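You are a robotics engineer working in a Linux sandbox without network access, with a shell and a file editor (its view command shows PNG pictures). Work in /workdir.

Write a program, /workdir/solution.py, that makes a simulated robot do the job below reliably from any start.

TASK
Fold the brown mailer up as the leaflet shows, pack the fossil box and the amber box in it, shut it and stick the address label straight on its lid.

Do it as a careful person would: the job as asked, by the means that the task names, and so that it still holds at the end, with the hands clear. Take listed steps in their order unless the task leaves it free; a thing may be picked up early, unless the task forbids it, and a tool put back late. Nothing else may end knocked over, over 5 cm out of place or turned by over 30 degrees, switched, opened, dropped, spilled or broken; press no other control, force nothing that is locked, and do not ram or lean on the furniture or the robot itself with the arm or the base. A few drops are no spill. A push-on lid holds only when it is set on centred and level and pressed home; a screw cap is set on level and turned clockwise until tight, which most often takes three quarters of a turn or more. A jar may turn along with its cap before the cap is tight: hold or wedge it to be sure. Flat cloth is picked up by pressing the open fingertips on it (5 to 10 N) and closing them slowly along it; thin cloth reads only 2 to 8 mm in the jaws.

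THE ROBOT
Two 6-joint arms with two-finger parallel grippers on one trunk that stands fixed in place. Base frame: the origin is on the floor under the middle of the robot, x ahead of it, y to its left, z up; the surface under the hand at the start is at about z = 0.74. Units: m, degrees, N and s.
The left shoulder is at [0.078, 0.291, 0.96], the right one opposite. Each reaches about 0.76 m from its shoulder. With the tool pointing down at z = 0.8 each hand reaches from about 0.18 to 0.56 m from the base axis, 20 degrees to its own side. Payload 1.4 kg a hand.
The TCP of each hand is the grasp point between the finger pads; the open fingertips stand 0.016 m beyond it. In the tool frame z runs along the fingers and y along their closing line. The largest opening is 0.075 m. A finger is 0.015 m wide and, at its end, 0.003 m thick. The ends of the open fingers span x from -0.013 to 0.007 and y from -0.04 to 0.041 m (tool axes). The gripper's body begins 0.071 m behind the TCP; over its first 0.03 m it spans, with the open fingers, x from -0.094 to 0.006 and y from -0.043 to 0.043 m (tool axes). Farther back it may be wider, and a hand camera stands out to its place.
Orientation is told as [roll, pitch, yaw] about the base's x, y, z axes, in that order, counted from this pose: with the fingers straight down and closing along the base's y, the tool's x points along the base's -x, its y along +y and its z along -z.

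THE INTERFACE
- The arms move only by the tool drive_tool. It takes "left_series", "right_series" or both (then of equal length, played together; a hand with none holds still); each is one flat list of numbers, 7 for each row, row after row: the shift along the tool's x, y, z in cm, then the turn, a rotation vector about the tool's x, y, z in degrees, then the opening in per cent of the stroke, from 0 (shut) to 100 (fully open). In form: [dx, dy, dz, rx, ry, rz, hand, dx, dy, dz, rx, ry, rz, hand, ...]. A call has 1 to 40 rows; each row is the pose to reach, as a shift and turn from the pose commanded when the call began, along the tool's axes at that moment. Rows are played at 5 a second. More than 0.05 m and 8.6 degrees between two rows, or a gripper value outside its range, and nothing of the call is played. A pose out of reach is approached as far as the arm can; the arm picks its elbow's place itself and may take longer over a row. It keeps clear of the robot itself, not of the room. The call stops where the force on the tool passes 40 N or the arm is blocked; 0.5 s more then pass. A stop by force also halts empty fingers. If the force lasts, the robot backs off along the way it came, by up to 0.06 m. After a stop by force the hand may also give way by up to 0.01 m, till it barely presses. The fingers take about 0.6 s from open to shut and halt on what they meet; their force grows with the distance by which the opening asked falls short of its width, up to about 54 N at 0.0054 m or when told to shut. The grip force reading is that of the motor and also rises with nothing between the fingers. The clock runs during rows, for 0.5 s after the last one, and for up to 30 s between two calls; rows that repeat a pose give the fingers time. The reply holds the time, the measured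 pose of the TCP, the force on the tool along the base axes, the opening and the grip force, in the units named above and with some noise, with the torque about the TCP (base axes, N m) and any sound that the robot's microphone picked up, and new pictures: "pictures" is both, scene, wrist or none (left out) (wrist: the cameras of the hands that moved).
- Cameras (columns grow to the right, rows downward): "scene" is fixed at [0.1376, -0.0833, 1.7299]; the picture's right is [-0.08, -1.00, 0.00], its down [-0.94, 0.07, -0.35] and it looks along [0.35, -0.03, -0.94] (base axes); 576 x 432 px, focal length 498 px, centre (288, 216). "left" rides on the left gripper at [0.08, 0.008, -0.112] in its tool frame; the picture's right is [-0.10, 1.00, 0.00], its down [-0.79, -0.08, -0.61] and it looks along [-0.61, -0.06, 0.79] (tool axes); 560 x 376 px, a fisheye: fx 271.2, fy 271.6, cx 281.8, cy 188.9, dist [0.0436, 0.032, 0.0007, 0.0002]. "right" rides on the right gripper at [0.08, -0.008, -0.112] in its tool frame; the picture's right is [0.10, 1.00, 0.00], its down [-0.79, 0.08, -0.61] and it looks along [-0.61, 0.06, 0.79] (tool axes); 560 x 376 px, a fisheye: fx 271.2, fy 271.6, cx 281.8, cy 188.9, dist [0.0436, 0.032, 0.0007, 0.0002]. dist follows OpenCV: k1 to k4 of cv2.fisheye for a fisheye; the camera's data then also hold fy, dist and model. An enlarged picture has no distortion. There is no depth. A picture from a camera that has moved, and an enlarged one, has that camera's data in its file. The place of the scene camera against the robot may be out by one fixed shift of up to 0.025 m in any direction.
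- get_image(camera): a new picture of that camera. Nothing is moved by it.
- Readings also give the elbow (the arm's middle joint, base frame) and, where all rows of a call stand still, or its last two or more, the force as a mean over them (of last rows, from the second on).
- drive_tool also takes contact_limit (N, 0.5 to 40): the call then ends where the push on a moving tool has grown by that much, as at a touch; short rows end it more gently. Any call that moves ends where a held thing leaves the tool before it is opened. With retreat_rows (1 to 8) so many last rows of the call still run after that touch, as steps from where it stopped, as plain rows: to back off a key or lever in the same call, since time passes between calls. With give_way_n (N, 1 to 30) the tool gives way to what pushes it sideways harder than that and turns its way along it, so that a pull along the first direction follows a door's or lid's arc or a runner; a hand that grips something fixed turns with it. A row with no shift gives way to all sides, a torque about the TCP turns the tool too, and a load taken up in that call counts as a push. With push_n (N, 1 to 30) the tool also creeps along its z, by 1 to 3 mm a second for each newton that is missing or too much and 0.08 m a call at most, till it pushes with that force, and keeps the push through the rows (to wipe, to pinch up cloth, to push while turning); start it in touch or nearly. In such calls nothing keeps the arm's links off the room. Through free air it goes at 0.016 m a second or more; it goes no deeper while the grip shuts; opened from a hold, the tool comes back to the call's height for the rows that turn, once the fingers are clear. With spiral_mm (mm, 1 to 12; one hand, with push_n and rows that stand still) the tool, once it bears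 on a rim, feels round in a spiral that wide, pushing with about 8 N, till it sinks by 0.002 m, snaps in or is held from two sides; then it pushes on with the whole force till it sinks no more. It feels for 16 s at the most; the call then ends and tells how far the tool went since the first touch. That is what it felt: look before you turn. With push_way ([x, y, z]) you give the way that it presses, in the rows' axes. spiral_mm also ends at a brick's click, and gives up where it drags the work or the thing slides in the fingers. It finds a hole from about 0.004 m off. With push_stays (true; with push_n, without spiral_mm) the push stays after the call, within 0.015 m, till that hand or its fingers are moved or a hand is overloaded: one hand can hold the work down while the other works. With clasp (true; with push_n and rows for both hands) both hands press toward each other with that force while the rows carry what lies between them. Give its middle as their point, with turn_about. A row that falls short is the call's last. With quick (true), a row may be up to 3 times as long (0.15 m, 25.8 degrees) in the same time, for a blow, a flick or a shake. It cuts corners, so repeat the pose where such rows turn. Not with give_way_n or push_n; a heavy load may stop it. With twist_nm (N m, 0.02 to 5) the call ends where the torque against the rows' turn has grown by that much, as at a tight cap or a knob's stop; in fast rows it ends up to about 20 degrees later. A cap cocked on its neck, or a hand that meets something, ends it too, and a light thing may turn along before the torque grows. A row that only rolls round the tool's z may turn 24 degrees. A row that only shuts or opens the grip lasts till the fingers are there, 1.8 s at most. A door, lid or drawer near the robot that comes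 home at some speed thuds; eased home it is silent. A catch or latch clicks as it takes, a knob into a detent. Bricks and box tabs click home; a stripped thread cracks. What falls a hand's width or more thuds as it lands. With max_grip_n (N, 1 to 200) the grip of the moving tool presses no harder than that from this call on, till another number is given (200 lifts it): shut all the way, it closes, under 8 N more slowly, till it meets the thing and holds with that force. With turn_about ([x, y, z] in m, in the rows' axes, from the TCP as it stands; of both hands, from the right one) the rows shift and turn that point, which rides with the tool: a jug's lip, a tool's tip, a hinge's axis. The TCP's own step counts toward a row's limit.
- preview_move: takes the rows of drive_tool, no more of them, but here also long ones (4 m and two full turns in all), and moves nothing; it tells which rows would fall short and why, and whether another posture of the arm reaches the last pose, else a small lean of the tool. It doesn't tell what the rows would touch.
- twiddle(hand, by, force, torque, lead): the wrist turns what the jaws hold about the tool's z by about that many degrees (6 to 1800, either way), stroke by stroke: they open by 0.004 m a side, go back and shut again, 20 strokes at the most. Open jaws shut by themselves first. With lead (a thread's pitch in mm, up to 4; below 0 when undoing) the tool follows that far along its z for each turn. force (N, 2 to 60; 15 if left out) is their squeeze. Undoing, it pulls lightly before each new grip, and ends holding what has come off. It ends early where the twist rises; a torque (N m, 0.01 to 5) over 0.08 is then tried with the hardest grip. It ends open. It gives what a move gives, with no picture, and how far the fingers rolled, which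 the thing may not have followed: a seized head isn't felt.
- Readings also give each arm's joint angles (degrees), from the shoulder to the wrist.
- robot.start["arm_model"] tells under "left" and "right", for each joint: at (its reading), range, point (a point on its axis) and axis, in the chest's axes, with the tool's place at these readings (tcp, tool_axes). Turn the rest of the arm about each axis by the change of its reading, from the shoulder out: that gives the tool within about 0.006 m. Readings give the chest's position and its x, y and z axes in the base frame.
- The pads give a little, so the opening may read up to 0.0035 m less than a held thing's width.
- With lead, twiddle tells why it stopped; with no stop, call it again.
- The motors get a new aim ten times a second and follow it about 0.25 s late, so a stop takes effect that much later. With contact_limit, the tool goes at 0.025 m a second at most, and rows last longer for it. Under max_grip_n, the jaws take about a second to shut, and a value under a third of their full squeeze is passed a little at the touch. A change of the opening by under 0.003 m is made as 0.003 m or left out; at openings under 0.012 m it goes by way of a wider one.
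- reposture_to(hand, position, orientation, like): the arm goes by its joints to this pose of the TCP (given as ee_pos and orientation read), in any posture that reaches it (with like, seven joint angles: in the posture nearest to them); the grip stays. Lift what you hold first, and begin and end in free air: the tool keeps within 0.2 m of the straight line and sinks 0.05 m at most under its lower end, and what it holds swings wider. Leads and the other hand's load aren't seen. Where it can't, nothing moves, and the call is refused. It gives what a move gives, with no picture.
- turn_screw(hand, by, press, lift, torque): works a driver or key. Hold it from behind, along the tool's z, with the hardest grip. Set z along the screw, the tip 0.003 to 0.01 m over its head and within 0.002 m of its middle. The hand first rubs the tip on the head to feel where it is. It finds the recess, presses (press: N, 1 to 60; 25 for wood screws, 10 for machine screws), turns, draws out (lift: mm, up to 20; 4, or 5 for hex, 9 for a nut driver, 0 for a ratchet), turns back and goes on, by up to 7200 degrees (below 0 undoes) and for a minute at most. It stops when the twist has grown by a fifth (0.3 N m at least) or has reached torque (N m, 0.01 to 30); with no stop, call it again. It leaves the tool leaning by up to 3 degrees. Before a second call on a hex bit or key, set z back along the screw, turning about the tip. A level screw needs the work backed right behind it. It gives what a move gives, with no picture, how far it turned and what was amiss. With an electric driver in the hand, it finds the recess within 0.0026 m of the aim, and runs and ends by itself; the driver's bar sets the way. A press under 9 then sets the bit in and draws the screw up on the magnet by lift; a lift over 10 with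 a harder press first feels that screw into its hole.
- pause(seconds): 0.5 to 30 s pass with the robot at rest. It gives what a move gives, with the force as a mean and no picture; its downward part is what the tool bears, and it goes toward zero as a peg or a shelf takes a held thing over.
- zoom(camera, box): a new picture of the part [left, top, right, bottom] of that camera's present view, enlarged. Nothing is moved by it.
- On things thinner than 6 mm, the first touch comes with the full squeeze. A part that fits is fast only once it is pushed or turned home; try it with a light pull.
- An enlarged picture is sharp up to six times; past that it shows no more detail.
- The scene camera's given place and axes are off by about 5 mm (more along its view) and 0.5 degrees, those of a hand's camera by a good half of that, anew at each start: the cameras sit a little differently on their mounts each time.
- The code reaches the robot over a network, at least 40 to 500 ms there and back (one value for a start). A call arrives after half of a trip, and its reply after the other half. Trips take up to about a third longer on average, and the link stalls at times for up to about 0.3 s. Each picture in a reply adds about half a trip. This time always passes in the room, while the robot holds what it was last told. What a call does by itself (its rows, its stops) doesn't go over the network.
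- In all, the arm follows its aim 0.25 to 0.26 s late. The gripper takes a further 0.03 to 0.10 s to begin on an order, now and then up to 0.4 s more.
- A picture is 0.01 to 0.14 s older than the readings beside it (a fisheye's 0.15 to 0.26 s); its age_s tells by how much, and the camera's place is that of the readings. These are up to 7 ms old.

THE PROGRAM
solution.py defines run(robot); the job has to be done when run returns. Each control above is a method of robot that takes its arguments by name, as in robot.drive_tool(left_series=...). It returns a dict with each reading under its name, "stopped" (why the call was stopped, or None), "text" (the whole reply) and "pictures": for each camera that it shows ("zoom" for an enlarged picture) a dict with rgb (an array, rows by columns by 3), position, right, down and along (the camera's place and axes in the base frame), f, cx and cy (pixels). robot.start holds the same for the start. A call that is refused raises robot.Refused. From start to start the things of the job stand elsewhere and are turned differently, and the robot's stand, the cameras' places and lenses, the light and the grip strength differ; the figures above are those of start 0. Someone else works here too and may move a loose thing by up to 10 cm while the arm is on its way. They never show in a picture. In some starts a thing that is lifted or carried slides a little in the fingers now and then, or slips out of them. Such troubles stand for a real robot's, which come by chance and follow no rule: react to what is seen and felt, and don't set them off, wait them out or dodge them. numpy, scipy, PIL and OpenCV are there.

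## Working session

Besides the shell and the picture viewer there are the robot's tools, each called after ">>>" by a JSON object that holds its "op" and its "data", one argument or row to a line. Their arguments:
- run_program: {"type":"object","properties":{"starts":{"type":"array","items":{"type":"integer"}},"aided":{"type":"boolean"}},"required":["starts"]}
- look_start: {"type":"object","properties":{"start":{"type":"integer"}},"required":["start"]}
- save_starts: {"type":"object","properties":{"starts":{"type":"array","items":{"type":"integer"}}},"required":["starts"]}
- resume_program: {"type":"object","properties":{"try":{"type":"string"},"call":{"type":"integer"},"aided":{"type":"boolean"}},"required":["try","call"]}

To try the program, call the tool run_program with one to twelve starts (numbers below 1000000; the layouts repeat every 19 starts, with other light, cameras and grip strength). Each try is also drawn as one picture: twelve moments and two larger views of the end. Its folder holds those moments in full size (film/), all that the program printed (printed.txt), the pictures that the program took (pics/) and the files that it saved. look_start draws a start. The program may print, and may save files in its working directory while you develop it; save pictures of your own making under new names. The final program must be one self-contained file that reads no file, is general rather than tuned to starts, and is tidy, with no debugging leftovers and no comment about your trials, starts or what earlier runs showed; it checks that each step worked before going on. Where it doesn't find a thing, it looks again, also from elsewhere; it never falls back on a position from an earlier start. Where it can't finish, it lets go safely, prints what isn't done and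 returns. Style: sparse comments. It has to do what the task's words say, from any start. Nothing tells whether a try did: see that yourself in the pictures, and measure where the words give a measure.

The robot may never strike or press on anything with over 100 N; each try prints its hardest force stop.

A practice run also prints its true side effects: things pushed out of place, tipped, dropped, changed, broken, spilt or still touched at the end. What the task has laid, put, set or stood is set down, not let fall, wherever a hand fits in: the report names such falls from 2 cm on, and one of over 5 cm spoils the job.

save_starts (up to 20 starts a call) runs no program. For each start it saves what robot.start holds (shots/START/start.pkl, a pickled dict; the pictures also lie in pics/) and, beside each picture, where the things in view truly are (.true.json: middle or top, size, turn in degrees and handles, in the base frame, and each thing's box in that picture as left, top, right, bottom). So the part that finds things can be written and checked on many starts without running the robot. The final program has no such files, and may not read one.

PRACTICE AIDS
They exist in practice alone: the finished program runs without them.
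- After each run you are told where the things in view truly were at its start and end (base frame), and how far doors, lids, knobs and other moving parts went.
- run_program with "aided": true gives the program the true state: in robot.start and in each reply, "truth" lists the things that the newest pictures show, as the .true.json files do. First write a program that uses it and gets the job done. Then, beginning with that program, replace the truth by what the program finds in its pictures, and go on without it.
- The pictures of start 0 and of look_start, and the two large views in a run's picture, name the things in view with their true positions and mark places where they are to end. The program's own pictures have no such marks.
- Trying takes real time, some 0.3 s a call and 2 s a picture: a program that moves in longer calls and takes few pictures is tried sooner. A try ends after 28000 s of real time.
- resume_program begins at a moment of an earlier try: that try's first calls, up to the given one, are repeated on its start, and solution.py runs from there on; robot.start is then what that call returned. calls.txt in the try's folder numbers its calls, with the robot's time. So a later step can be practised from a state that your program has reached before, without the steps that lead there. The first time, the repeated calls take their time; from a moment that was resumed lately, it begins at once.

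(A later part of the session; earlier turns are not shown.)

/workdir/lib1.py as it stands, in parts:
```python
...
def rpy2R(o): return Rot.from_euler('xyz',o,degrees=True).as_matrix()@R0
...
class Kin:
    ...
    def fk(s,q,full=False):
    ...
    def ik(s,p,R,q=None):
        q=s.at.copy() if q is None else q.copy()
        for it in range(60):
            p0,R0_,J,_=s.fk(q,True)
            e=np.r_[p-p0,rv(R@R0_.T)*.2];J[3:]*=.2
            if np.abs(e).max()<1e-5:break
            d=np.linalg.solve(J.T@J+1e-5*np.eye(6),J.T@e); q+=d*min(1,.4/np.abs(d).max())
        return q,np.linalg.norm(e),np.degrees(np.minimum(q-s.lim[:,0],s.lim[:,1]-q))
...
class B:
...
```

View /workdir/tmp/a.png

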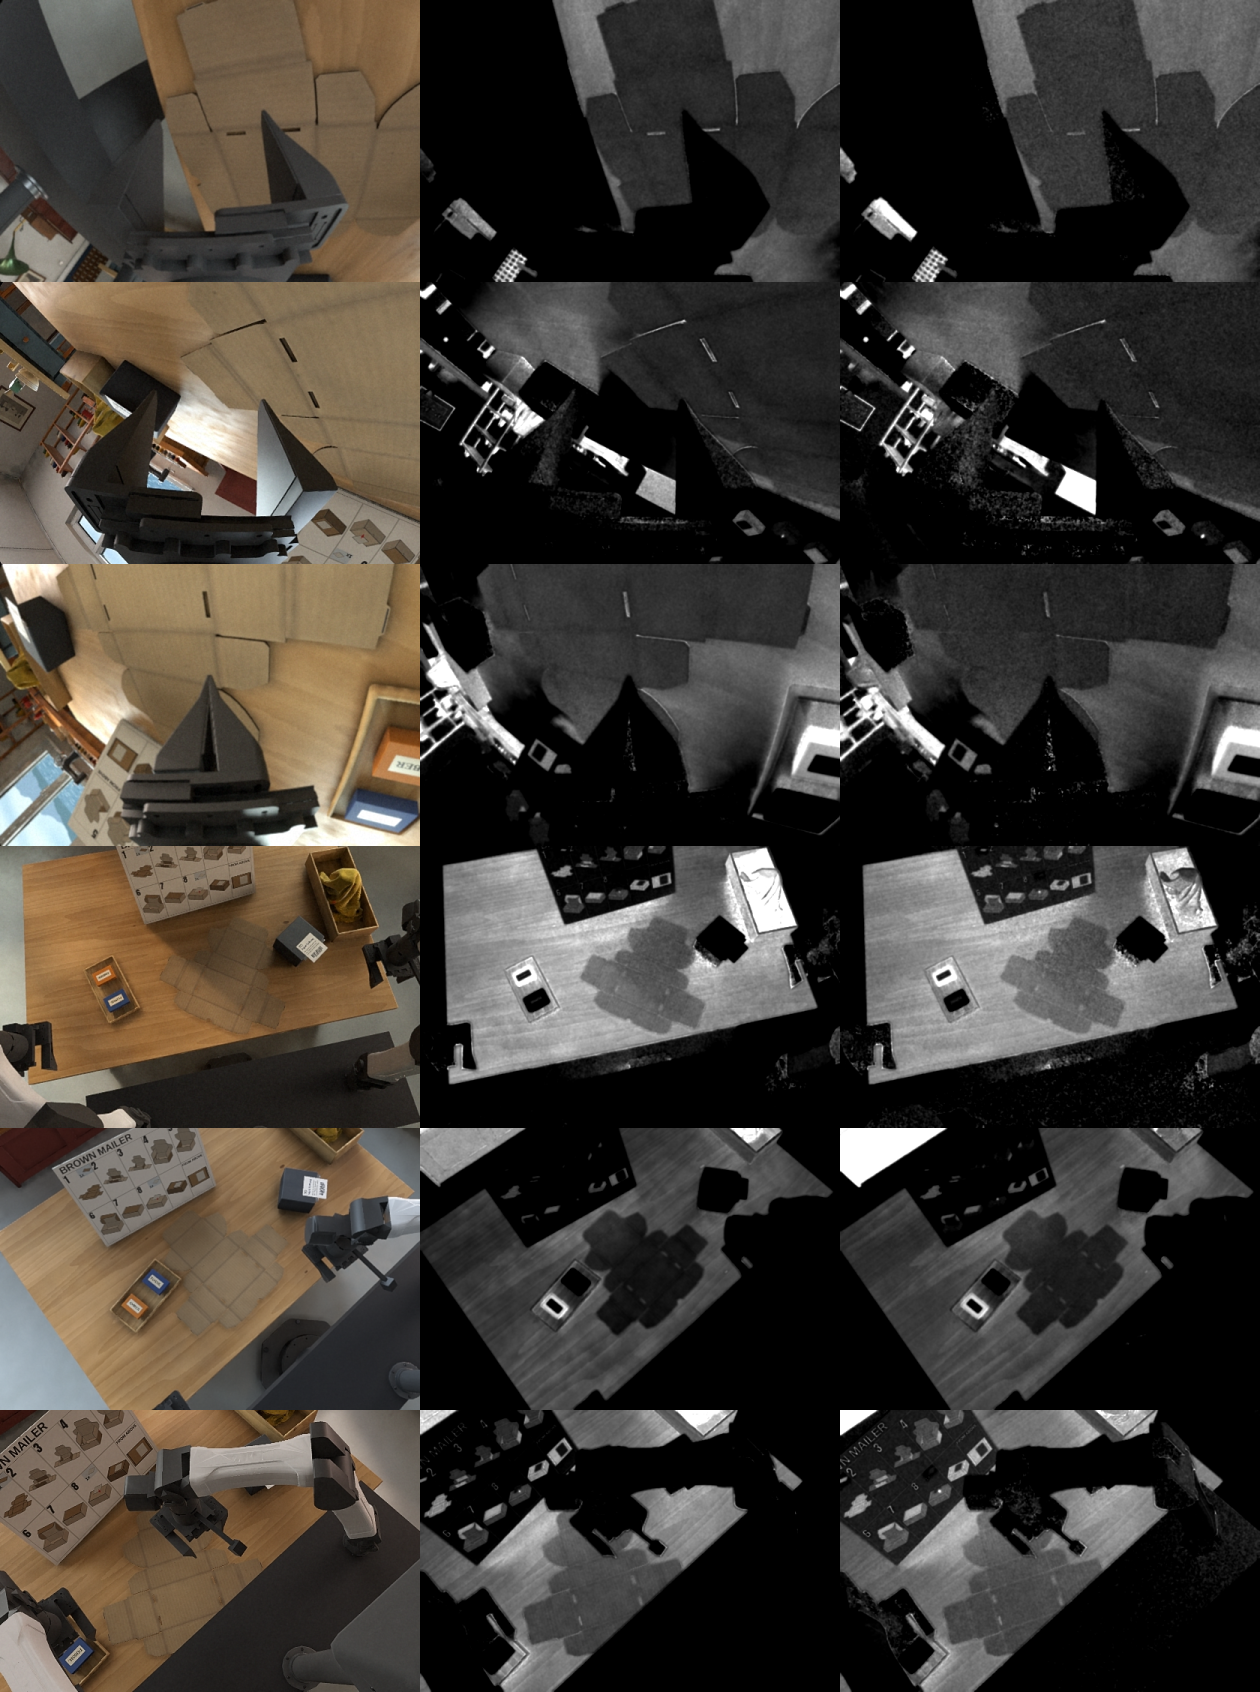

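```bash
cd /workdir
cat > vis.py <<'E'
import numpy as np, cv2
from scipy.spatial.transform import Rotation as Rot
rad=np.radians
def Rv(v): return Rot.from_rotvec(v).as_matrix()
def rv(R): return Rot.from_matrix(R).as_rotvec()
def Rz(a): return Rv([0,0,rad(a)])
def unit(v): return v/np.linalg.norm(v,axis=-1,keepdims=True)
def frame(R=np.eye(3),p=(0,0,0)):
    T=np.eye(4);T[:3,:3]=R;T[:3,3]=p;return T
def app(T,P): return np.asarray(P,float)@T[:3,:3].T+T[:3,3]
inv=np.linalg.inv
CARD=2.8
def _panels():
    def sym(h): return h+[(x,-y) for x,y in h[::-1]]
    notch=[(-112.6+10*np.sin(a),10*np.cos(a)) for a in rad([0,30,60,85])]
    ear=[(56,82.4),(56.4,128.4),(60,132.2),(94.8,132.2),(108.5,107),(110.2,82.4)]
    wing=[(115.5,74.7),(116.5,82),(120,90),(126,98),(135,106.5),(146,114.5),(158.8,122.2),(192.4,122.2),(208.5,74.7)]
    P={'base':(None,0,0,sym([(-54,85.6),(54,85.6)])),
       'front':('base',0,-54,sym([(-54,82.4),(-112.6,82.4)]+notch)),
       'back':('base',0,54,sym([(54,82.4),(112.9,82.4)])),
       'lid':('back',0,112.9,sym([(112.9,74.7),(216,74.7)])),
       'tuck':('lid',0,216,sym([(216,69.3),(250,69.3),(258,66.5),(265,60),(268.4,50)]))}
    for s,k in((1,'L'),(-1,'R')):
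        m=lambda pts,sx=1:[(sx*x,s*y) for x,y in pts]
        tab=lambda c:[(c+9.5,207.2),(c+8,209.8),(c-8,209.8),(c-9.5,207.2)]
        P['earF'+k]=('front',1,s*82.4,m(ear,-1));P['earB'+k]=('back',1,s*82.4,m(ear))
        P['wing'+k]=('lid',1,s*74.7,m(wing))
        P['outer'+k]=('base',1,s*85.6,m([(-54,85.6),(-55,90),(-55,144.7),(55,144.7),(55,90),(54,85.6)]))
        P['top'+k]=('outer'+k,1,s*144.7,m([(-51,144.7),(51,144.7),(51,151.5),(-51,151.5)]))
        P['inner'+k]=('top'+k,1,s*151.5,m([(-51,151.5),(51,151.5),(48,207.2)]+tab(28)+tab(-28)+[(-48,207.2)]))
    return P
PANELS=_panels(); NAMES=list(PANELS)
SLOTS=[[(x+a*11.1,y+b*2.15) for a,b in((-1,-1),(1,-1),(1,1),(-1,1))] for x in(-28.2,28.2) for y in(-78.7,78.7)]
MAP=np.full((1700,1800),-1,np.int16)
def _cell(P): return (np.asarray(P)[...,:2]+[130,225])*4
for i,n in enumerate(NAMES): cv2.fillPoly(MAP,[np.round((_cell(PANELS[n][3])[:,::-1]-.5)*16).astype('i4')],i,shift=4)
for sl in SLOTS: cv2.fillPoly(MAP,[np.round((_cell(sl)[:,::-1]-.5)*16).astype('i4')],-1,shift=4)
def panel_at(P):
    c=np.clip(np.nan_to_num(_cell(P)),0,[1699,1799]).astype(int); return MAP[c[...,0],c[...,1]]
def fold(ang):
    T={}
    for n,(par,ax,at,_) in PANELS.items():
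        if par is None: T[n]=np.eye(4);continue
        a=rad(ang.get(n,0))*np.sign(at); c,s=np.cos(a),np.sin(a)
        R=np.eye(3);R[ax,ax]=R[2,2]=c;R[2,ax]=s;R[ax,2]=-s
        p=np.array([0,0,CARD/2]);p[ax]=at
        T[n]=T[par]@frame(R,p-R@p)
    return T
def _edges(step=5):
    E=[]
    for i,poly in [(i,PANELS[n][3]) for i,n in enumerate(NAMES)]+[(0,s) for s in SLOTS]:
        poly=np.array(poly,float)
        for a,b in zip(poly,np.roll(poly,-1,0)):
            L=np.linalg.norm(b-a);k=int(round(L/step))
            for t in(np.arange(k)+.5)/max(k,1):
                p=a+(b-a)*t;d=(b-a)/L;n=np.array([d[1],-d[0]])
                if panel_at(p+n*.8)==i:n=-n
                E.append([i,*p,*n,panel_at(p+n*.8),panel_at(p+n*3.2)])
    return np.array(E)
EDGES=_edges()
def cast(T,eye,dirs,skip=None):
    best=np.full(dirs.shape[:-1],np.inf);who=np.full(best.shape,-1)
    for i,n in enumerate(NAMES):
        Ti=inv(T[n]);o=app(Ti,eye);d=dirs@Ti[:3,:3].T
        t=(CARD/2-o[2])/np.where(abs(d[...,2])<1e-9,1e-9,d[...,2])
        ok=(t>0)&(t<best)&(panel_at(o+t[...,None]*d)==i)
        if skip is not None: ok&=skip!=i
        best=np.where(ok,t,best);who[ok]=i
    return best,who
class Cam:
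    def __init__(s,c):
        U,_,V=np.linalg.svd(np.c_[c['right'],c['down'],c['along']])
        s.T=frame(U@V,np.array(c['position'])*1000);s.rgb=c['rgb']
        s.f=np.array([c['f'],c.get('fy',c['f'])]);s.c=np.array([c['cx'],c['cy']])-.5
        s.k=c.get('dist') if c.get('model')=='fisheye' else None
        L=np.log(cv2.GaussianBlur(s.rgb.astype('f4'),(0,0),.7)+4)
        s.feat=np.dstack([L[...,0]-L[...,2],L.mean(2),L[...,0]-L[...,1]])
    def px(s,P):
        xy=P[...,:2];z=P[...,2:]
        if s.k is None: return s.c+s.f*xy/np.maximum(z,1e-3)
        r=np.linalg.norm(xy,axis=-1,keepdims=True)+1e-9;t=np.arctan2(r,z);u=t*t;k=s.k
        return s.c+s.f*xy/r*t*(1+u*(k[0]+u*(k[1]+u*(k[2]+u*k[3]))))
    def ray(s,uv):
        m=(np.asarray(uv,float)-s.c)/s.f
        if s.k is None: return unit(np.concatenate([m,np.ones_like(m[...,:1])],-1))
        r=np.linalg.norm(m,axis=-1,keepdims=True)+1e-9;t=r.copy();k=s.k
        for _ in range(8):u=t*t;t=r/(1+u*(k[0]+u*(k[1]+u*(k[2]+u*k[3]))))
        return np.concatenate([m/r*np.sin(t),np.cos(t)],-1)
    def sample(s,uv,img=None):
        uv=np.clip(uv,-1e4,1e4).astype('f4')
        return cv2.remap(s.feat if img is None else img,uv[...,0],uv[...,1],cv2.INTER_LINEAR,borderMode=cv2.BORDER_REPLICATE)
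    def inside(s,uv,m=2):
        h,w=s.rgb.shape[:2];return (uv[...,0]>m)&(uv[...,0]<w-1-m)&(uv[...,1]>m)&(uv[...,1]<h-1-m)
def flat_edges(eye):
    E=EDGES[(EDGES[:,5]<0)&(EDGES[:,6]<0)]
    n=np.c_[E[:,3:5],0*E[:,0]];P=np.c_[E[:,1:3],0*E[:,0]]
    P[:,2]=np.where(((eye-P)*n).sum(1)>0,0,CARD)
    return P,n,E
def flat_match(cam,C,w):
    P,n,E=flat_edges(inv(C)[:3,3]);t=np.c_[n[:,1],-n[:,0],n[:,2]]
    Pc=app(C,P);uv=cam.px(Pc);d=unit(cam.px(app(C,P+t*.5))-uv);N=np.c_[d[:,1],-d[:,0]]
    N*=np.sign(((cam.px(app(C,P+n*.5))-uv)*N).sum(1))[:,None]
    ok=cam.inside(uv,4)&(Pc[:,2]>20)&(unit(inv(C)[:3,3]-P)[:,2]>.3)
    P,uv,d,N=P[ok],uv[ok],d[ok],N[ok]
    if len(P)<10: return None
    s=np.arange(-w-3,w+3.1,.5)
    prof=np.mean([cam.sample(uv[:,None]+N[:,None]*s[:,None]+d[:,None]*a) for a in(-2,-1,0,1,2)],0)
    ch=prof[...,0];card=np.median(ch[:,0])
    g=(ch[:,4:]-ch[:,:-4])[:,4:-4];lo=ch[:,:-12]
    g=g*(abs(lo-card)<.12)
    k=(g*np.exp(-.5*(s[6:-6]/w)**2)).argmax(1);i=np.arange(len(k));kk=np.clip(k,1,g.shape[1]-2)
    a,b,c=g[i,kk-1],g[i,kk],g[i,kk+1];off=s[6:-6][kk]+.5*np.clip(.5*(a-c)/np.minimum(a-2*b+c,-1e-6),-1,1)
    ok=(b>.025)&(k==kk)
    return P[ok],(uv+N*off[:,None])[ok],N[ok],len(P)
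def twist(x): return frame(Rv(x[3:]/200),x[:3])
def fit_cam(cam,C,ws=(25,18,12,8,5,3,2,2),prior=.02):
    for w in ws:
        m=flat_match(cam,C,w)
        if m is None or len(m[0])<12: return None
        P,uv,N,n=m
        for it in range(4):
            Pc=app(C,P);res=lambda x:((cam.px(app(twist(x),Pc))-uv)*N).sum(1)
            r=res(np.zeros(6));J=np.array([(res(e*.01)-r)/.01 for e in np.eye(6)]).T
            W=1/(1+(r/max(.4,w/5))**2)**2
            H=J.T@(J*W[:,None]);C=twist(-np.linalg.solve(H+np.eye(6)*prior*w,J.T@(W*r)))@C
    return C,(abs(r)<.8).sum(),n,H,(P,uv,N,r)
def draw(cam,C,ang={},sc=2):
    im=cv2.resize(cam.rgb[:,:,::-1],None,fx=sc,fy=sc,interpolation=cv2.INTER_CUBIC)
    T=fold(ang);eye=inv(C)[:3,3]
    for i,n in enumerate(NAMES):
        E=EDGES[EDGES[:,0]==i];z=CARD if app(inv(T[n]),eye)[2]>CARD/2 else 0
        P=app(T[n],np.c_[E[:,1:3],E[:,0]*0+z]);t,_=cast(T,eye,P-eye,np.full(len(P),i))
        for u in cam.px(app(C,P[t>1-3/np.linalg.norm(P-eye,axis=1)])):
            if abs(u).max()<5000: cv2.circle(im,tuple(np.round((u+.5)*sc-.5).astype(int)),1,(255,255,0),-1)
    return im
E
cat > tmp/cal1.py <<'E'
import sys; sys.path.insert(0,'.')
from vis import *
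import pickle,glob,lib1
np.set_printoptions(precision=1,suppress=True,linewidth=200)
OUT={};ims=[]
for f in sorted(glob.glob('runs/009*/cal.pkl')):
    D=pickle.load(open(f,'rb'));t=D['start']['truth'];t=t['things'] if isinstance(t,dict) else t
    m=[x for x in t if x['name']=='brown mailer'][0]
    M=frame(Rz(m['yaw']+90),[m['centre'][0]*1000,m['centre'][1]*1000,740]);O=OUT[f]=dict(M=M,model=D['start']['arm_model'],obs=[])
    for x in D['rec']:
        r=x['r'];h=x['h']
        if h not in r.get('pictures',{}):continue
        cam=Cam(r['pictures'][h]);best=None
        tool=frame(lib1.rpy2R(r[h+'_orientation']),np.array(r[h+'_ee_pos'])*1000)
        for a in np.r_[np.zeros((1,3)),np.eye(3)*.05,-np.eye(3)*.05]:
            o=fit_cam(cam,inv(tool@frame(Rv(a))@inv(tool)@cam.T)@M)
            if o and (best is None or o[1]>best[1]):best=o
        if best is None: continue
        C=best[0];Dw=M@inv(C)@inv(cam.T)
        sd=np.sqrt(np.diag(inv(best[3]+np.eye(6)*1e-6)))*.3
        O['obs'].append(dict(h=h,C=C,n=best[1],N=best[2],H=best[3],cam=cam.T,tool=tool,q=r[h+'_joint angles'],pic={k:v for k,v in r['pictures'][h].items() if k!='rgb'},m=best[4],cmd=x['cmd'],c0=x['c0']))
        if 'start3' in f:
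            print(h[0],best[1],best[2],'dp',app(Dw,tool[:3,3])-tool[:3,3],'dR',np.degrees(rv(Dw[:3,:3])),'tool',np.degrees(tool[:3,:3].T@rv(Dw[:3,:3])),np.array(r[h+'_joint angles']).round(),'sd',sd.max().round(1))
            ims.append(draw(cam,C,sc=1))
pickle.dump(OUT,open('tmp/cal1.pkl','wb'))
cv2.imwrite('tmp/a.png',np.vstack([np.hstack(ims[k:k+3]) for k in(0,3,25)]))
E
time python3 tmp/cal1.py
```

```text
l 92 226 dp [ 7.   6.6 -6.2] dR [-0.4  1.7  2.2] tool [-0.8  1.  -2.5] [ 42.  30.   0. 111.  -1.  94.  23.] sd 0.3
l 126 330 dp [ 1.7 -2.2 -4.2] dR [0.2 2.2 2.3] tool [ 0.5  0.3 -3.1] [ 17.  33.   0. 103.  42.  55. -26.] sd 0.2
l 120 313 dp [ 1.6  2.1 -8.6] dR [-0.7  0.3  2.8] tool [ 0.7  0.6 -2.8] [ 38.  42.   0.  84.  41. 112. -41.] sd 0.2
l 112 249 dp [ 5.4  3.4 -8.9] dR [1.3 0.9 2.8] tool [-0.9  1.2 -2.9] [46. 36.  0. 90. 40. 82. -0.] sd 0.2
l 105 259 dp [-2.5 -2.5 -5.9] dR [1.4 0.4 2.7] tool [ 0.2  0.7 -3. ] [ 36.  42.   0.  79.  66.  77. -60.] sd 0.3
l 125 299 dp [ 7.5  5.3 -7.8] dR [0.5 0.6 2.6] tool [-0.5  0.8 -2.6] [34. 48.  0. 69. 65. 94. 35.] sd 0.3
l 121 368 dp [-3.1 -2.6 -8.6] dR [0.6 0.9 2.8] tool [ 1.1  0.6 -2.7] [ 32.  55.   0.  62.  64.  95. -62.] sd 0.2
l 78 242 dp [ 1.4 -1.  -6.6] dR [1.7 1.2 2.7] tool [ 0.4  1.1 -3.3] [ 34.  55.   0.  63.  67.  73. -46.] sd 0.2
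l 115 299 dp [-0.  -1.9 -5.9] dR [0.7 1.8 2.4] tool [ 0.5  1.1 -2.8] [ 29.  41.   0.  83.  47.  74. -33.] sd 0.2
l 118 249 dp [ 4.8  2.2 -6.8] dR [0.6 1.8 2.5] tool [-0.7  1.1 -2.9] [29. 42.  0. 76. 47. 78. 16.] sd 0.3
l 76 200 dp [ 5.5  6.  -7.3] dR [-0.2  2.   1.9] tool [-0.6  1.  -2.5] [32. 38.  0. 97.  6. 78. 15.] sd 0.3
l 62 177 dp [ 6.1  6.5 -3.5] dR [-0.7  0.7  2.1] tool [-0.4  1.  -2. ] [ 35.  32.   0. 102.  16. 116.  15.] sd 0.4
l 80 192 dp [ 7.2  5.  -6.9] dR [-0.3  0.7  2.4] tool [-0.4  1.1 -2.2] [ 39.  44.   0.  77.  37. 107.   6.] sd 0.6
l 71 244 dp [ 7.8  6.9 -7.2] dR [-0.6 -0.   2.5] tool [-0.5  0.5 -2.4] [ 41.  40.   0.  94.  30. 114.  22.] sd 0.3
l 161 330 dp [ 5.3  4.4 -7.7] dR [0.7 0.9 2.9] tool [-0.2  1.3 -2.9] [ 46.  30.   0. 103.  36.  93.  -8.] sd 0.2
l 78 288 dp [ 9.4  9.4 -5.3] dR [ 0.3 -1.3  2.6] tool [-0.9 -0.  -2.8] [ 49.  40.   0.  88.  68. 118.  61.] sd 0.3
l 138 304 dp [ 3.  -0.8 -8.3] dR [0.8 0.1 2.7] tool [ 0.1  1.  -2.6] [ 41.  59.   0.  54.  70.  98. -24.] sd 0.2
l 68 241 dp [-3.5 -1.5 -5.5] dR [0.7 2.7 2.3] tool [ 1.3  0.8 -3.3] [ 33.  12.   0. 131.  14.  68. -62.] sd 0.2
l 115 243 dp [-1.6  1.  -8.3] dR [-0.1  1.9  2.2] tool [ 1.3  1.  -2.4] [ 41.  23.   0. 116.   6.  95. -60.] sd 0.2
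l 159 333 dp [-2.  -1.3 -5.9] dR [0.2 1.6 2.5] tool [ 0.7  0.9 -2.7] [ 34.  27.   0. 110.  24.  84. -48.] sd 0.1
l 111 222 dp [ 6.7  6.7 -6.4] dR [-0.3  0.6  2.7] tool [-0.3  1.  -2.5] [ 36.  41.   0.  77.  49. 106.  16.] sd 0.3
l 141 274 dp [-5.4 -4.2 -2.7] dR [1.4 2.5 2.3] tool [ 1.2  0.6 -3.4] [ 24.  54.   0.  62.  59.  59. -80.] sd 0.2
r 110 242 dp [ 5.8 -4.5 -5.2] dR [-0.7  1.8 -2. ] tool [1.8 1.2 1.8] [ 26.  18.   0. 120.  32.  95.  50.] sd 0.3
r 158 231 dp [-1.1 -8.4 -9.3] dR [-1.4  2.4 -1.8] tool [-2.2  1.1  2.3] [ 45.  39.   0.  89.  35.  83. -59.] sd 0.3
r 152 319 dp [-0.4 -0.2 -3.6] dR [-0.8  2.2 -1.7] tool [-1.5  0.9  2.3] [ 26.  63.   0.  48.  75.  72. -46.] sd 0.2
r 58 138 dp [ 6.  -5.5 -5.5] dR [-1.9 -0.3 -2.2] tool [2.8 0.  1. ] [ 40.  42.   0.  91.  49. 133.  54.] sd 0.4
r 186 299 dp [-2.3 -3.3 -7.8] dR [-1.2  2.2 -1.8] tool [-2.1  1.1  1.9] [ 40.  50.   0.  61.  65.  89. -53.] sd 0.2
r 143 267 dp [ 4.4 -4.7 -8.8] dR [-0.9  2.9 -0.7] tool [-1.3  2.4  1.4] [ 42.  26.   0. 109.  11.  90. -14.] sd 0.3
r 102 309 dp [ 5.4 -4.2 -5.7] dR [-1.3  2.4 -1.7] tool [2.4 1.2 1.7] [ 34.  21.   0. 114.  32.  89.  60.] sd 0.3
r 102 245 dp [ 6.6 -4.2 -9. ] dR [-1.3 -0.3 -2.6] tool [1.3 1.4 2.2] [ 47.  46.   0.  83.  71. 117.  41.] sd 0.4
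r 76 243 dp [ 4.7 -5.6 -7.2] dR [-1.3  2.2 -1.7] tool [1.5 2.6 0.9] [ 39.  56.   0.  57.  62. 106.  34.] sd 0.3
r 83 208 dp [ 6.7 -7.8 -9.9] dR [-0.8  1.8 -1.6] tool [1.3 1.9 1. ] [ 42.  58.   0.  50.  54. 110.  39.] sd 0.3
r 123 227 dp [ 3.  -3.3 -9.4] dR [-0.7  2.4 -1.2] tool [-0.8  2.4  1. ] [ 40.  44.   0.  84.  31. 102.  -7.] sd 0.3
r 150 294 dp [ 5.4 -4.3 -9.2] dR [-0.7  1.4 -1.5] tool [-0.8  1.9  0.7] [ 48.  40.   0.  90.  38. 119. -15.] sd 0.2
r 138 314 dp [ 0.8 -2.4 -7.7] dR [-1.5  2.6 -1.2] tool [-0.9  2.8  1.4] [ 41.  28.   0. 109.  20.  89. -17.] sd 0.2
r 138 179 dp [ 1.  -6.4 -4.8] dR [-1.4  2.1 -2.5] tool [-1.3  0.5  3.3] [ 42.  58.   0.  52.  73.  66. -49.] sd 0.4
r 102 243 dp [ 6.6 -7.8 -9.1] dR [-0.4  1.3 -1.6] tool [0.  1.9 1. ] [ 48.  58.   0.  50.  69. 114.  20.] sd 0.3
r 146 279 dp [  3.4  -5.6 -10.6] dR [-0.9  1.4 -1.9] tool [-1.1  2.1  0.8] [ 47.  55.   0.  69.  53. 120. -19.] sd 0.2
r 143 371 dp [ 3.8 -5.2 -6.8] dR [-1.3  2.8 -1.1] tool [0.4 2.7 1.7] [ 42.  21.   0. 120.  15.  83.  17.] sd 0.3
r 179 313 dp [-1.4 -5.8 -6. ] dR [-1.5  2.4 -1.9] tool [-2.3  1.5  2.1] [ 45.  19.   0. 119.  30.  88. -53.] sd 0.2
r 142 263 dp [ 4.8 -5.7 -8.8] dR [-0.7  2.4 -1.1] tool [-0.6  2.4  1.2] [44. 36.  0. 94. 24. 97. -2.] sd 0.2
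r 96 274 dp [ 3.6 -1.5 -5.8] dR [-2.2  2.2 -2.8] tool [2.2 3.3 1.3] [ 47.  31.   0. 105.  24. 113.  21.] sd 0.3
r 141 340 dp [ 3.7 -2.2 -3.8] dR [-0.7  2.6 -1.5] tool [1.6 1.8 1.9] [ 22.   7.   0. 137.  16.  82.  37.] sd 0.3
r 210 372 dp [ 3.4 -2.3 -4.5] dR [-0.3  2.4 -2.1] tool [-0.4  2.   2.5] [ 27.  19.   0. 112.  38.  83.   2.] sd 0.3
real	0m52.053s
user	0m51.844s
sys	0m0.215s
```

View /workdir/tmp/a.png

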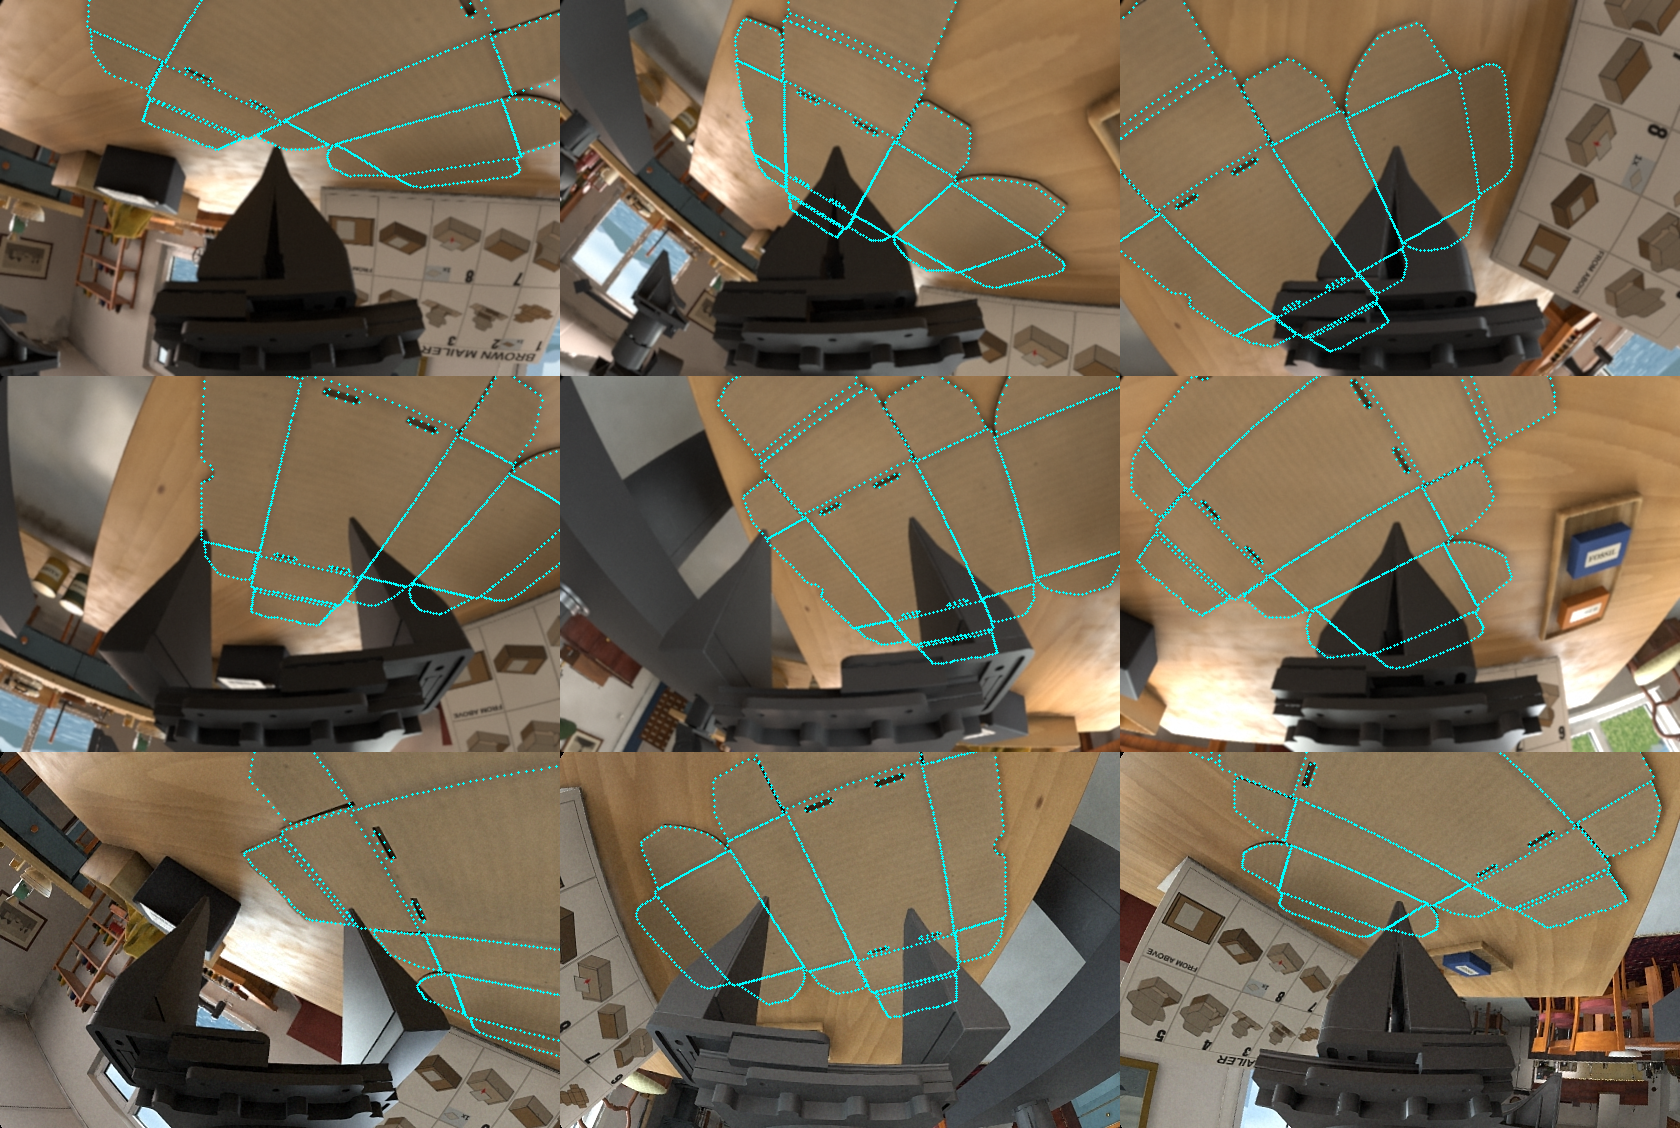

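```bash
cd /workdir; cat > tmp/cal2.py <<'E'
import sys; sys.path.insert(0,'.')
from vis import *
import pickle,lib1
from scipy.optimize import least_squares
np.set_printoptions(precision=2,suppress=True,linewidth=200)
OUT=pickle.load(open('tmp/cal1.pkl','rb'))
def grav(K,q):
    p,R,J,P=K.fk(q,True);A=J[3:].T
    ms=[(1.2,(P[1]+P[2])/2,2),(1.0,(P[2]+P[3])/2,3),(.45,P[3]*.3+P[4]*.7,4),(.4,P[5],5),(.7,p+R@[-.04,0,-.09],6)]
    t=np.zeros(6)
    for m,c,k in ms:
        t[:k]+=np.einsum('ij,ij->i',A[:k],np.cross(c-P[:k],[0,0,-9.8*m]))
    return t
for f,O in OUT.items():
    Ks={h:lib1.Kin(O['model'][h]) for h in('left','right')}
    obs=[o for o in O['obs'] if o['n']>50]
    for o in obs:
        K=Ks[o['h']];qm=rad(np.array(o['q'])[[0,1,3,4,5,6]])
        o['q2']=K.ik(o['tool'][:3,3]/1000,o['tool'][:3,:3],qm)[0];o['g']=grav(K,o['q2']);o['mount']=inv(o['tool'])@o['cam']
        o['e']=np.degrees(K.ik(*o['cmd'],qm)[0]-o['q2'])
    for mode in('off','flex','flex+bl','flex+bl+dir','all'):
        def res(x,raw=False):
            M=O['M']@frame(Rz(x[2]),[x[0],x[1],0]);out=[]
            for o in obs:
                y=x[3:39] if o['h']=='left' else x[39:]
                dq=y[:6].copy()
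                if 'flex' in mode or mode=='all':dq+=y[12:18]*o['g']
                if 'bl' in mode or mode=='all':dq+=y[18:24]*np.tanh(o['g']/.05)
                if 'dir' in mode or mode=='all':dq+=y[24:30]*np.tanh(o['e']/.2)
                if mode=='all':dq+=y[30:36]*(o['q2']-[.6,.7,1.5,.7,1.57,0])
                p,R=Ks[o['h']].fk(o['q2']+rad(dq));tool=frame(R,p*1000)
                mt=o['mount']@frame(Rv(rad(y[9:12])),y[6:9])
                seen=M@inv(o['C'])@inv(mt)
                out.append(np.r_[seen[:3,3]-tool[:3,3],np.degrees(rv(seen[:3,:3]@R.T))])
            out=np.array(out)
            if raw:return out
            sg=np.r_[[2]*6,[3]*3,[.5]*3,[2]*6,[1]*6,[1]*6,[1]*6]
            return np.r_[(out/[.7,.7,.7,.25,.25,.25]).ravel(),x[:3]/[.5,.5,.3],x[3:]/np.r_[sg,sg]]
        x=least_squares(res,np.zeros(75),loss='soft_l1',max_nfev=12).x;r=res(x,True)
        print(f[5:16],mode,len(obs),'rms',np.sqrt((r**2).mean(0)),'mad',np.median(abs(r),0)*1.48,'M',x[:3])
        if mode in('flex+bl+dir',):
            for y in(x[3:39],x[39:]):print('   off',y[:6],'mt',y[6:12],'\n     flex',y[12:18],'bl',y[18:24],'dir',y[24:30])
print(np.array([o['g'] for o in obs]).mean(0),np.array([o['g'] for o in obs]).std(0))
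E
time python3 tmp/cal2.py
```

```text
009_start15 off 43 rms [1.33 2.02 2.57 0.76 0.56 0.4 ] mad [1.03 1.76 0.89 0.29 0.31 0.36] M [-7.46 -5.77 -1.33]
009_start15 flex 43 rms [1.18 1.93 2.47 0.76 0.53 0.42] mad [1.24 1.42 0.69 0.26 0.31 0.35] M [-9.1  -3.04 -1.04]
009_start15 flex+bl 43 rms [1.48 2.22 2.58 0.72 0.56 0.4 ] mad [1.26 1.84 0.75 0.35 0.36 0.34] M [-3.46 -1.07 -0.84]
009_start15 flex+bl+dir 43 rms [1.03 2.11 2.71 0.76 0.52 0.43] mad [0.72 1.6  1.4  0.39 0.31 0.33] M [-0.96 -0.62 -0.57]
   off [-0.74 -0.76  0.3  -1.93 -2.12  1.47] mt [-0.37 -0.11  0.21 -0.27  0.04 -0.55] 
     flex [-0.    0.04  0.3   0.4  -0.07  0.01] bl [-0.   -0.69  0.28  0.09  0.14  0.19] dir [-0.14 -0.08 -0.11  0.07 -0.1  -0.01]
   off [-2.44  1.23 -0.33  2.38 -1.94  2.22] mt [ 0.83  1.09  1.27 -0.44 -0.12  0.01] 
     flex [ 0.   -0.01 -0.15  0.29 -0.5  -0.01] bl [-0.    1.14 -0.3   0.23 -0.08 -0.12] dir [-0.45 -0.14 -0.07 -0.18 -0.07 -0.02]
009_start15 all 43 rms [0.95 1.66 2.45 0.75 0.48 0.42] mad [0.64 1.07 0.55 0.3  0.24 0.24] M [-3.84 -0.24 -0.69]
009_start18 off 41 rms [1.31 1.52 1.46 0.67 0.41 0.32] mad [1.29 1.76 1.12 0.3  0.33 0.29] M [-10.36  -1.14  -0.47]
009_start18 flex 41 rms [1.54 2.21 1.99 1.07 0.54 0.4 ] mad [1.52 1.99 2.04 0.74 0.38 0.41] M [-2.21  0.08 -0.1 ]
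009_start18 flex+bl 41 rms [1.57 2.11 1.69 0.91 0.49 0.37] mad [1.27 1.84 1.67 0.59 0.33 0.37] M [-2.2   0.09 -0.02]
009_start18 flex+bl+dir 41 rms [1.48 1.83 1.59 0.84 0.48 0.29] mad [1.25 1.57 1.52 0.47 0.38 0.3 ] M [-2.07  0.08 -0.03]
   off [-0.13  0.73  0.08  1.47  0.81  0.78] mt [-0.16  1.6   1.55 -0.25  0.28 -0.02] 
     flex [-0.    0.02 -0.34  0.9  -0.1   0.  ] bl [ 0.    0.68  0.07 -0.1  -0.26  0.04] dir [-0.21 -0.01  0.04  0.04 -0.16 -0.1 ]
   off [ 0.85  1.38 -0.42  2.22  3.87 -1.16] mt [-0.26  0.38  1.14  0.92  0.63  0.  ] 
     flex [-0.   -0.08 -0.32  0.88 -0.4  -0.03] bl [ 0.    1.3  -0.39  0.64  0.13 -0.57] dir [-0.25  0.04  0.03  0.01 -0.07 -0.13]
009_start18 all 41 rms [1.55 1.3  1.64 0.95 0.53 0.3 ] mad [1.36 1.09 1.54 0.72 0.36 0.34] M [-1.67  0.03 -0.1 ]
009_start3/ off 44 rms [1.44 1.95 1.16 0.39 0.45 0.36] mad [1.82 2.35 0.68 0.31 0.36 0.25] M [-2.22  0.58 -0.23]
009_start3/ flex 44 rms [3.7  3.27 2.33 0.57 1.07 0.92] mad [4.87 2.68 1.57 0.54 1.27 1.24] M [-0.1   0.07 -0.1 ]
009_start3/ flex+bl 44 rms [3.99 3.07 2.26 0.61 1.14 1.35] mad [5.26 3.17 1.66 0.6  1.46 2.02] M [-0.07  0.05 -0.04]
009_start3/ flex+bl+dir 44 rms [3.77 2.61 2.2  0.6  1.14 1.38] mad [4.8  2.38 1.62 0.63 1.48 1.93] M [-0.06  0.05 -0.05]
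   off [-0.33  0.04 -0.01 -0.01  0.04  0.24] mt [ 0.02  0.03  0.05 -0.01  0.18 -0.22] 
     flex [-0.    0.11 -0.08  0.02 -0.01  0.  ] bl [ 0.    0.04 -0.01  0.03 -0.05  0.01] dir [-0.25 -0.04  0.04 -0.03  0.05  0.01]
   off [-0.48  0.06 -0.01  0.07  0.11  0.17] mt [-0.02  0.03  0.04  0.06 -0.15  0.17] 
     flex [ 0.    0.12 -0.05  0.03 -0.01  0.  ] bl [-0.    0.06 -0.01  0.09 -0.02  0.01] dir [-0.16 -0.07  0.01  0.02 -0.01 -0.03]
009_start3/ all 44 rms [3.74 2.57 2.1  0.61 1.13 1.38] mad [4.77 2.48 1.45 0.64 1.52 1.94] M [-0.06  0.05 -0.05]
[ 0.    9.95  5.    0.42 -0.04  0.  ] [0.   1.68 0.33 0.37 0.18 0.01]
real	1m45.268s
user	1m59.793s
sys	0m0.181s
```

```bash
cd /workdir; cat > tmp/cal3.py <<'E'
import sys; sys.path.insert(0,'.')
from vis import *
import pickle,lib1
exec(open('tmp/cal2.py').read().split('for f,O in')[0].split('np.set_print')[0])
src=open('tmp/cal2.py').read(); exec(src[src.index('np.set_print'):src.index('for f,O in')])
sk=lambda v:np.array([[0,-v[2],v[1]],[v[2],0,-v[0]],[-v[1],v[0],0]])
for f,O in OUT.items():
    Ks={h:lib1.Kin(O['model'][h]) for h in('left','right')}
    obs=[o for o in O['obs'] if o['n']>50]
    for o in obs:
        K=Ks[o['h']];qm=rad(np.array(o['q'])[[0,1,3,4,5,6]])
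        q=o['q2']=K.ik(o['tool'][:3,3]/1000,o['tool'][:3,:3],qm)[0];o['g']=grav(K,q);mount=inv(o['tool'])@o['cam']
        o['e']=np.degrees(K.ik(*o['cmd'],qm)[0]-q)
        seen=O['M']@inv(o['C'])@inv(mount);t=o['tool']
        o['y']=np.r_[seen[:3,3]-t[:3,3],np.degrees(rv(seen[:3,:3]@t[:3,:3].T))]
        J=K.fk(q,True)[2].copy();J[:3]*=1000*np.pi/180;o['J']=J
        R=t[:3,:3];o['Jm']=np.block([[R,-sk(t[:3,3]-o['cam'][:3,3])@R*np.pi/180],[0*R,R]])
        o['Jb']=np.block([[np.eye(3),-sk(t[:3,3]-O['M'][:3,3])*np.pi/180],[0*R,np.eye(3)]])
    terms={'off':(lambda o:o['J'],2),'mt':(lambda o:o['Jm'],[3,3,3,.5,.5,.5]),'flex':(lambda o:o['J']*o['g'],1),'bl':(lambda o:o['J']*np.tanh(o['g']/.05),1),'dir':(lambda o:o['J']*np.tanh(o['e']/.2),1),'e':(lambda o:o['J']*o['e'],1),'gain':(lambda o:o['J']*(o['q2']-[.6,.7,1.5,.7,1.57,0]),2),'base':(lambda o:o['Jb'],[5,5,5,1,1,1])}
    for mode in(['off','mt'],['off','mt','base'],['off','mt','flex'],['off','mt','bl'],['off','mt','dir'],['off','mt','e'],['off','mt','gain'],['off','mt','flex','dir','bl'],['off','mt','flex','dir','bl','base'],['off','mt','flex','dir','bl','gain']):
        n=6*len(mode);A=[];y=[]
        for o in obs:
            a=np.zeros((6,3+2*n));a[:,:3]=-o['Jb'][:,[0,1,5]];k=3+n*(o['h']=='right');a[:,k:k+n]=np.hstack([terms[m][0](o) for m in mode]);A.append(a);y.append(o['y'])
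        A=np.array(A);y=np.array(y);sg=np.r_[.5,.5,.3,np.tile(np.concatenate([np.ones(6)*terms[m][1] for m in mode]),2)]
        s=np.array([.7,.7,.7,.25,.25,.25]);w=np.ones(len(obs))
        for it in range(8):
            W=(w[:,None]/s).ravel();B=A.reshape(-1,A.shape[2])*W[:,None]
            x=np.linalg.solve(B.T@B+np.diag(sg**-2.),B.T@(y.ravel()*W));r=y-A@x;w=1/np.sqrt(1+((r/s)**2).mean(1)/3)
        print(f[5:16],'+'.join(mode),'mad',np.median(abs(r),0)*1.48,'M',x[:3])
        if len(mode)==6 and mode[-1]=='gain':
            for v in(x[3:3+n],x[3+n:]):print('    ',*[f'{m}{v[6*i:6*i+6]}' for i,m in enumerate(mode)])
E
time python3 tmp/cal3.py
```

```text
009_start15 off+mt mad [1.81 2.12 1.01 0.3  0.39 0.41] M [-1.66 -1.74 -0.5 ]
009_start15 off+mt+base mad [0.91 1.85 0.81 0.34 0.35 0.33] M [-0.12 -0.06 -0.06]
009_start15 off+mt+flex mad [1.46 1.76 0.78 0.38 0.34 0.35] M [-1.86 -1.12 -0.41]
009_start15 off+mt+bl mad [1.43 1.89 1.25 0.27 0.4  0.35] M [-1.61 -1.72 -0.52]
009_start15 off+mt+dir mad [1.14 1.4  1.05 0.32 0.3  0.3 ] M [-1.59 -1.47 -0.47]
009_start15 off+mt+e mad [1.34 1.49 0.79 0.33 0.29 0.3 ] M [-1.71 -1.47 -0.45]
009_start15 off+mt+gain mad [1.29 1.27 0.83 0.31 0.37 0.29] M [-1.6  -0.28 -0.41]
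009_start15 off+mt+flex+dir+bl mad [0.76 1.52 0.75 0.31 0.27 0.3 ] M [-1.75 -1.03 -0.44]
009_start15 off+mt+flex+dir+bl+base mad [0.63 1.02 0.63 0.3  0.22 0.2 ] M [-0.11 -0.06 -0.07]
009_start15 off+mt+flex+dir+bl+gain mad [0.68 1.02 0.76 0.28 0.29 0.23] M [-1.64 -0.29 -0.44]
     off[-0.8  -1.71  1.61 -1.79 -2.12  1.94] mt[-0.07  0.42  1.39  0.31 -0.26 -0.14] flex[ 0.    0.09  0.09  0.18 -0.09  0.02] dir[-0.17 -0.02 -0.03  0.12 -0.12 -0.06] bl[ 0.   -0.43  0.4   0.05  0.12  0.33] gain[ 0.77 -0.35 -0.71 -1.07 -0.19  0.12]
     off[-2.24  1.35 -2.07  2.69 -1.95  2.4 ] mt[-2.32  1.35  1.55  0.09 -0.62  0.08] flex[ 0.    0.04  0.26  0.46 -0.02 -0.  ] dir[-0.28 -0.07 -0.14 -0.18 -0.14 -0.14] bl[ 0.    0.34 -0.52  0.1   0.02 -0.01] gain[-1.47 -0.59  0.33  0.66  0.03  0.21]
009_start18 off+mt mad [1.61 1.61 1.33 0.39 0.37 0.33] M [-3.44 -0.64 -0.07]
009_start18 off+mt+base mad [1.2  1.59 0.83 0.36 0.31 0.34] M [-0.19 -0.05 -0.03]
009_start18 off+mt+flex mad [1.12 1.66 1.05 0.37 0.31 0.36] M [-2.49 -0.51 -0.07]
009_start18 off+mt+bl mad [1.19 1.6  1.35 0.33 0.33 0.31] M [-3.38 -0.68  0.09]
009_start18 off+mt+dir mad [1.43 1.24 1.27 0.37 0.35 0.18] M [-3.16 -0.6  -0.06]
009_start18 off+mt+e mad [1.31 1.32 1.47 0.39 0.32 0.19] M [-3.22 -0.66 -0.03]
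009_start18 off+mt+gain mad [0.85 1.49 1.24 0.34 0.34 0.39] M [-1.59 -0.44 -0.19]
009_start18 off+mt+flex+dir+bl mad [0.97 1.25 1.12 0.35 0.32 0.18] M [-2.44 -0.47  0.02]
009_start18 off+mt+flex+dir+bl+base mad [0.71 0.72 1.   0.24 0.31 0.21] M [-0.17 -0.04 -0.01]
009_start18 off+mt+flex+dir+bl+gain mad [0.69 0.99 0.96 0.25 0.32 0.17] M [-1.49 -0.38 -0.08]
     off[-0.39  1.19 -0.31  0.75  0.57  0.77] mt[-5.18 -0.61  0.55 -0.17 -0.2  -0.03] flex[ 0.   -0.01 -0.11  1.46  0.25  0.  ] dir[-0.19 -0.03 -0.01 -0.01 -0.12 -0.09] bl[ 0.    0.3  -0.08 -0.   -0.01  0.08] gain[-1.04  0.27  0.5   1.21  0.02  0.09]
     off[ 0.55  1.91 -2.15  2.56  3.45 -1.62] mt[-1.11  0.04 -1.32 -0.49  0.26 -0.08] flex[ 0.    0.01 -0.02  0.63 -0.52 -0.08] dir[-0.16  0.02  0.05  0.01 -0.06 -0.09] bl[ 0.    0.48 -0.54  0.45  0.06 -1.57] gain[-1.77 -1.07  0.07  0.18 -0.24 -0.06]
009_start3/ off+mt mad [1.49 1.76 0.83 0.3  0.35 0.23] M [-2.24 -0.38 -0.09]
009_start3/ off+mt+base mad [1.06 1.71 0.59 0.32 0.28 0.22] M [-0.12  0.01 -0.02]
009_start3/ off+mt+flex mad [1.05 1.24 0.9  0.35 0.18 0.25] M [-1.5  -0.09 -0.04]
009_start3/ off+mt+bl mad [1.18 1.91 0.73 0.33 0.29 0.25] M [-2.2  -0.43 -0.07]
009_start3/ off+mt+dir mad [0.85 0.78 0.75 0.22 0.35 0.21] M [-2.2  -0.4  -0.06]
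009_start3/ off+mt+e mad [0.86 0.79 0.73 0.23 0.36 0.23] M [-2.23 -0.38 -0.07]
009_start3/ off+mt+gain mad [1.14 1.47 0.83 0.26 0.25 0.23] M [-1.14 -0.04 -0.12]
009_start3/ off+mt+flex+dir+bl mad [0.57 0.79 0.79 0.3  0.18 0.16] M [-1.53 -0.05  0.03]
009_start3/ off+mt+flex+dir+bl+base mad [0.77 0.81 0.5  0.25 0.16 0.16] M [-0.11  0.   -0.01]
009_start3/ off+mt+flex+dir+bl+gain mad [0.52 0.79 0.73 0.3  0.23 0.21] M [-1.27 -0.03 -0.04]
     off[-0.42  0.02  0.35 -0.3   0.37  2.02] mt[-7.38  1.58  3.8   0.24 -0.15 -0.26] flex[ 0.    0.01  0.13  0.55 -0.06  0.01] dir[-0.17 -0.1  -0.04 -0.02 -0.13 -0.05] bl[0.   0.   0.09 0.06 0.18 0.17] gain[-0.64 -0.27 -0.02  0.31  0.46 -0.08]
     off[-0.95  0.46  1.11  1.25 -0.24  0.97] mt[-3.62  1.81 -0.25 -0.21 -0.31 -0.04] flex[ 0.    0.15 -0.57  1.27 -0.15 -0.01] dir[-0.2  -0.1  -0.11  0.01 -0.02 -0.15] bl[ 0.    0.11  0.28  0.19  0.21 -0.3 ] gain[-0.72 -1.17 -0.01  0.56  0.54  0.19]
real	0m1.371s
user	0m1.633s
sys	0m0.112s
```

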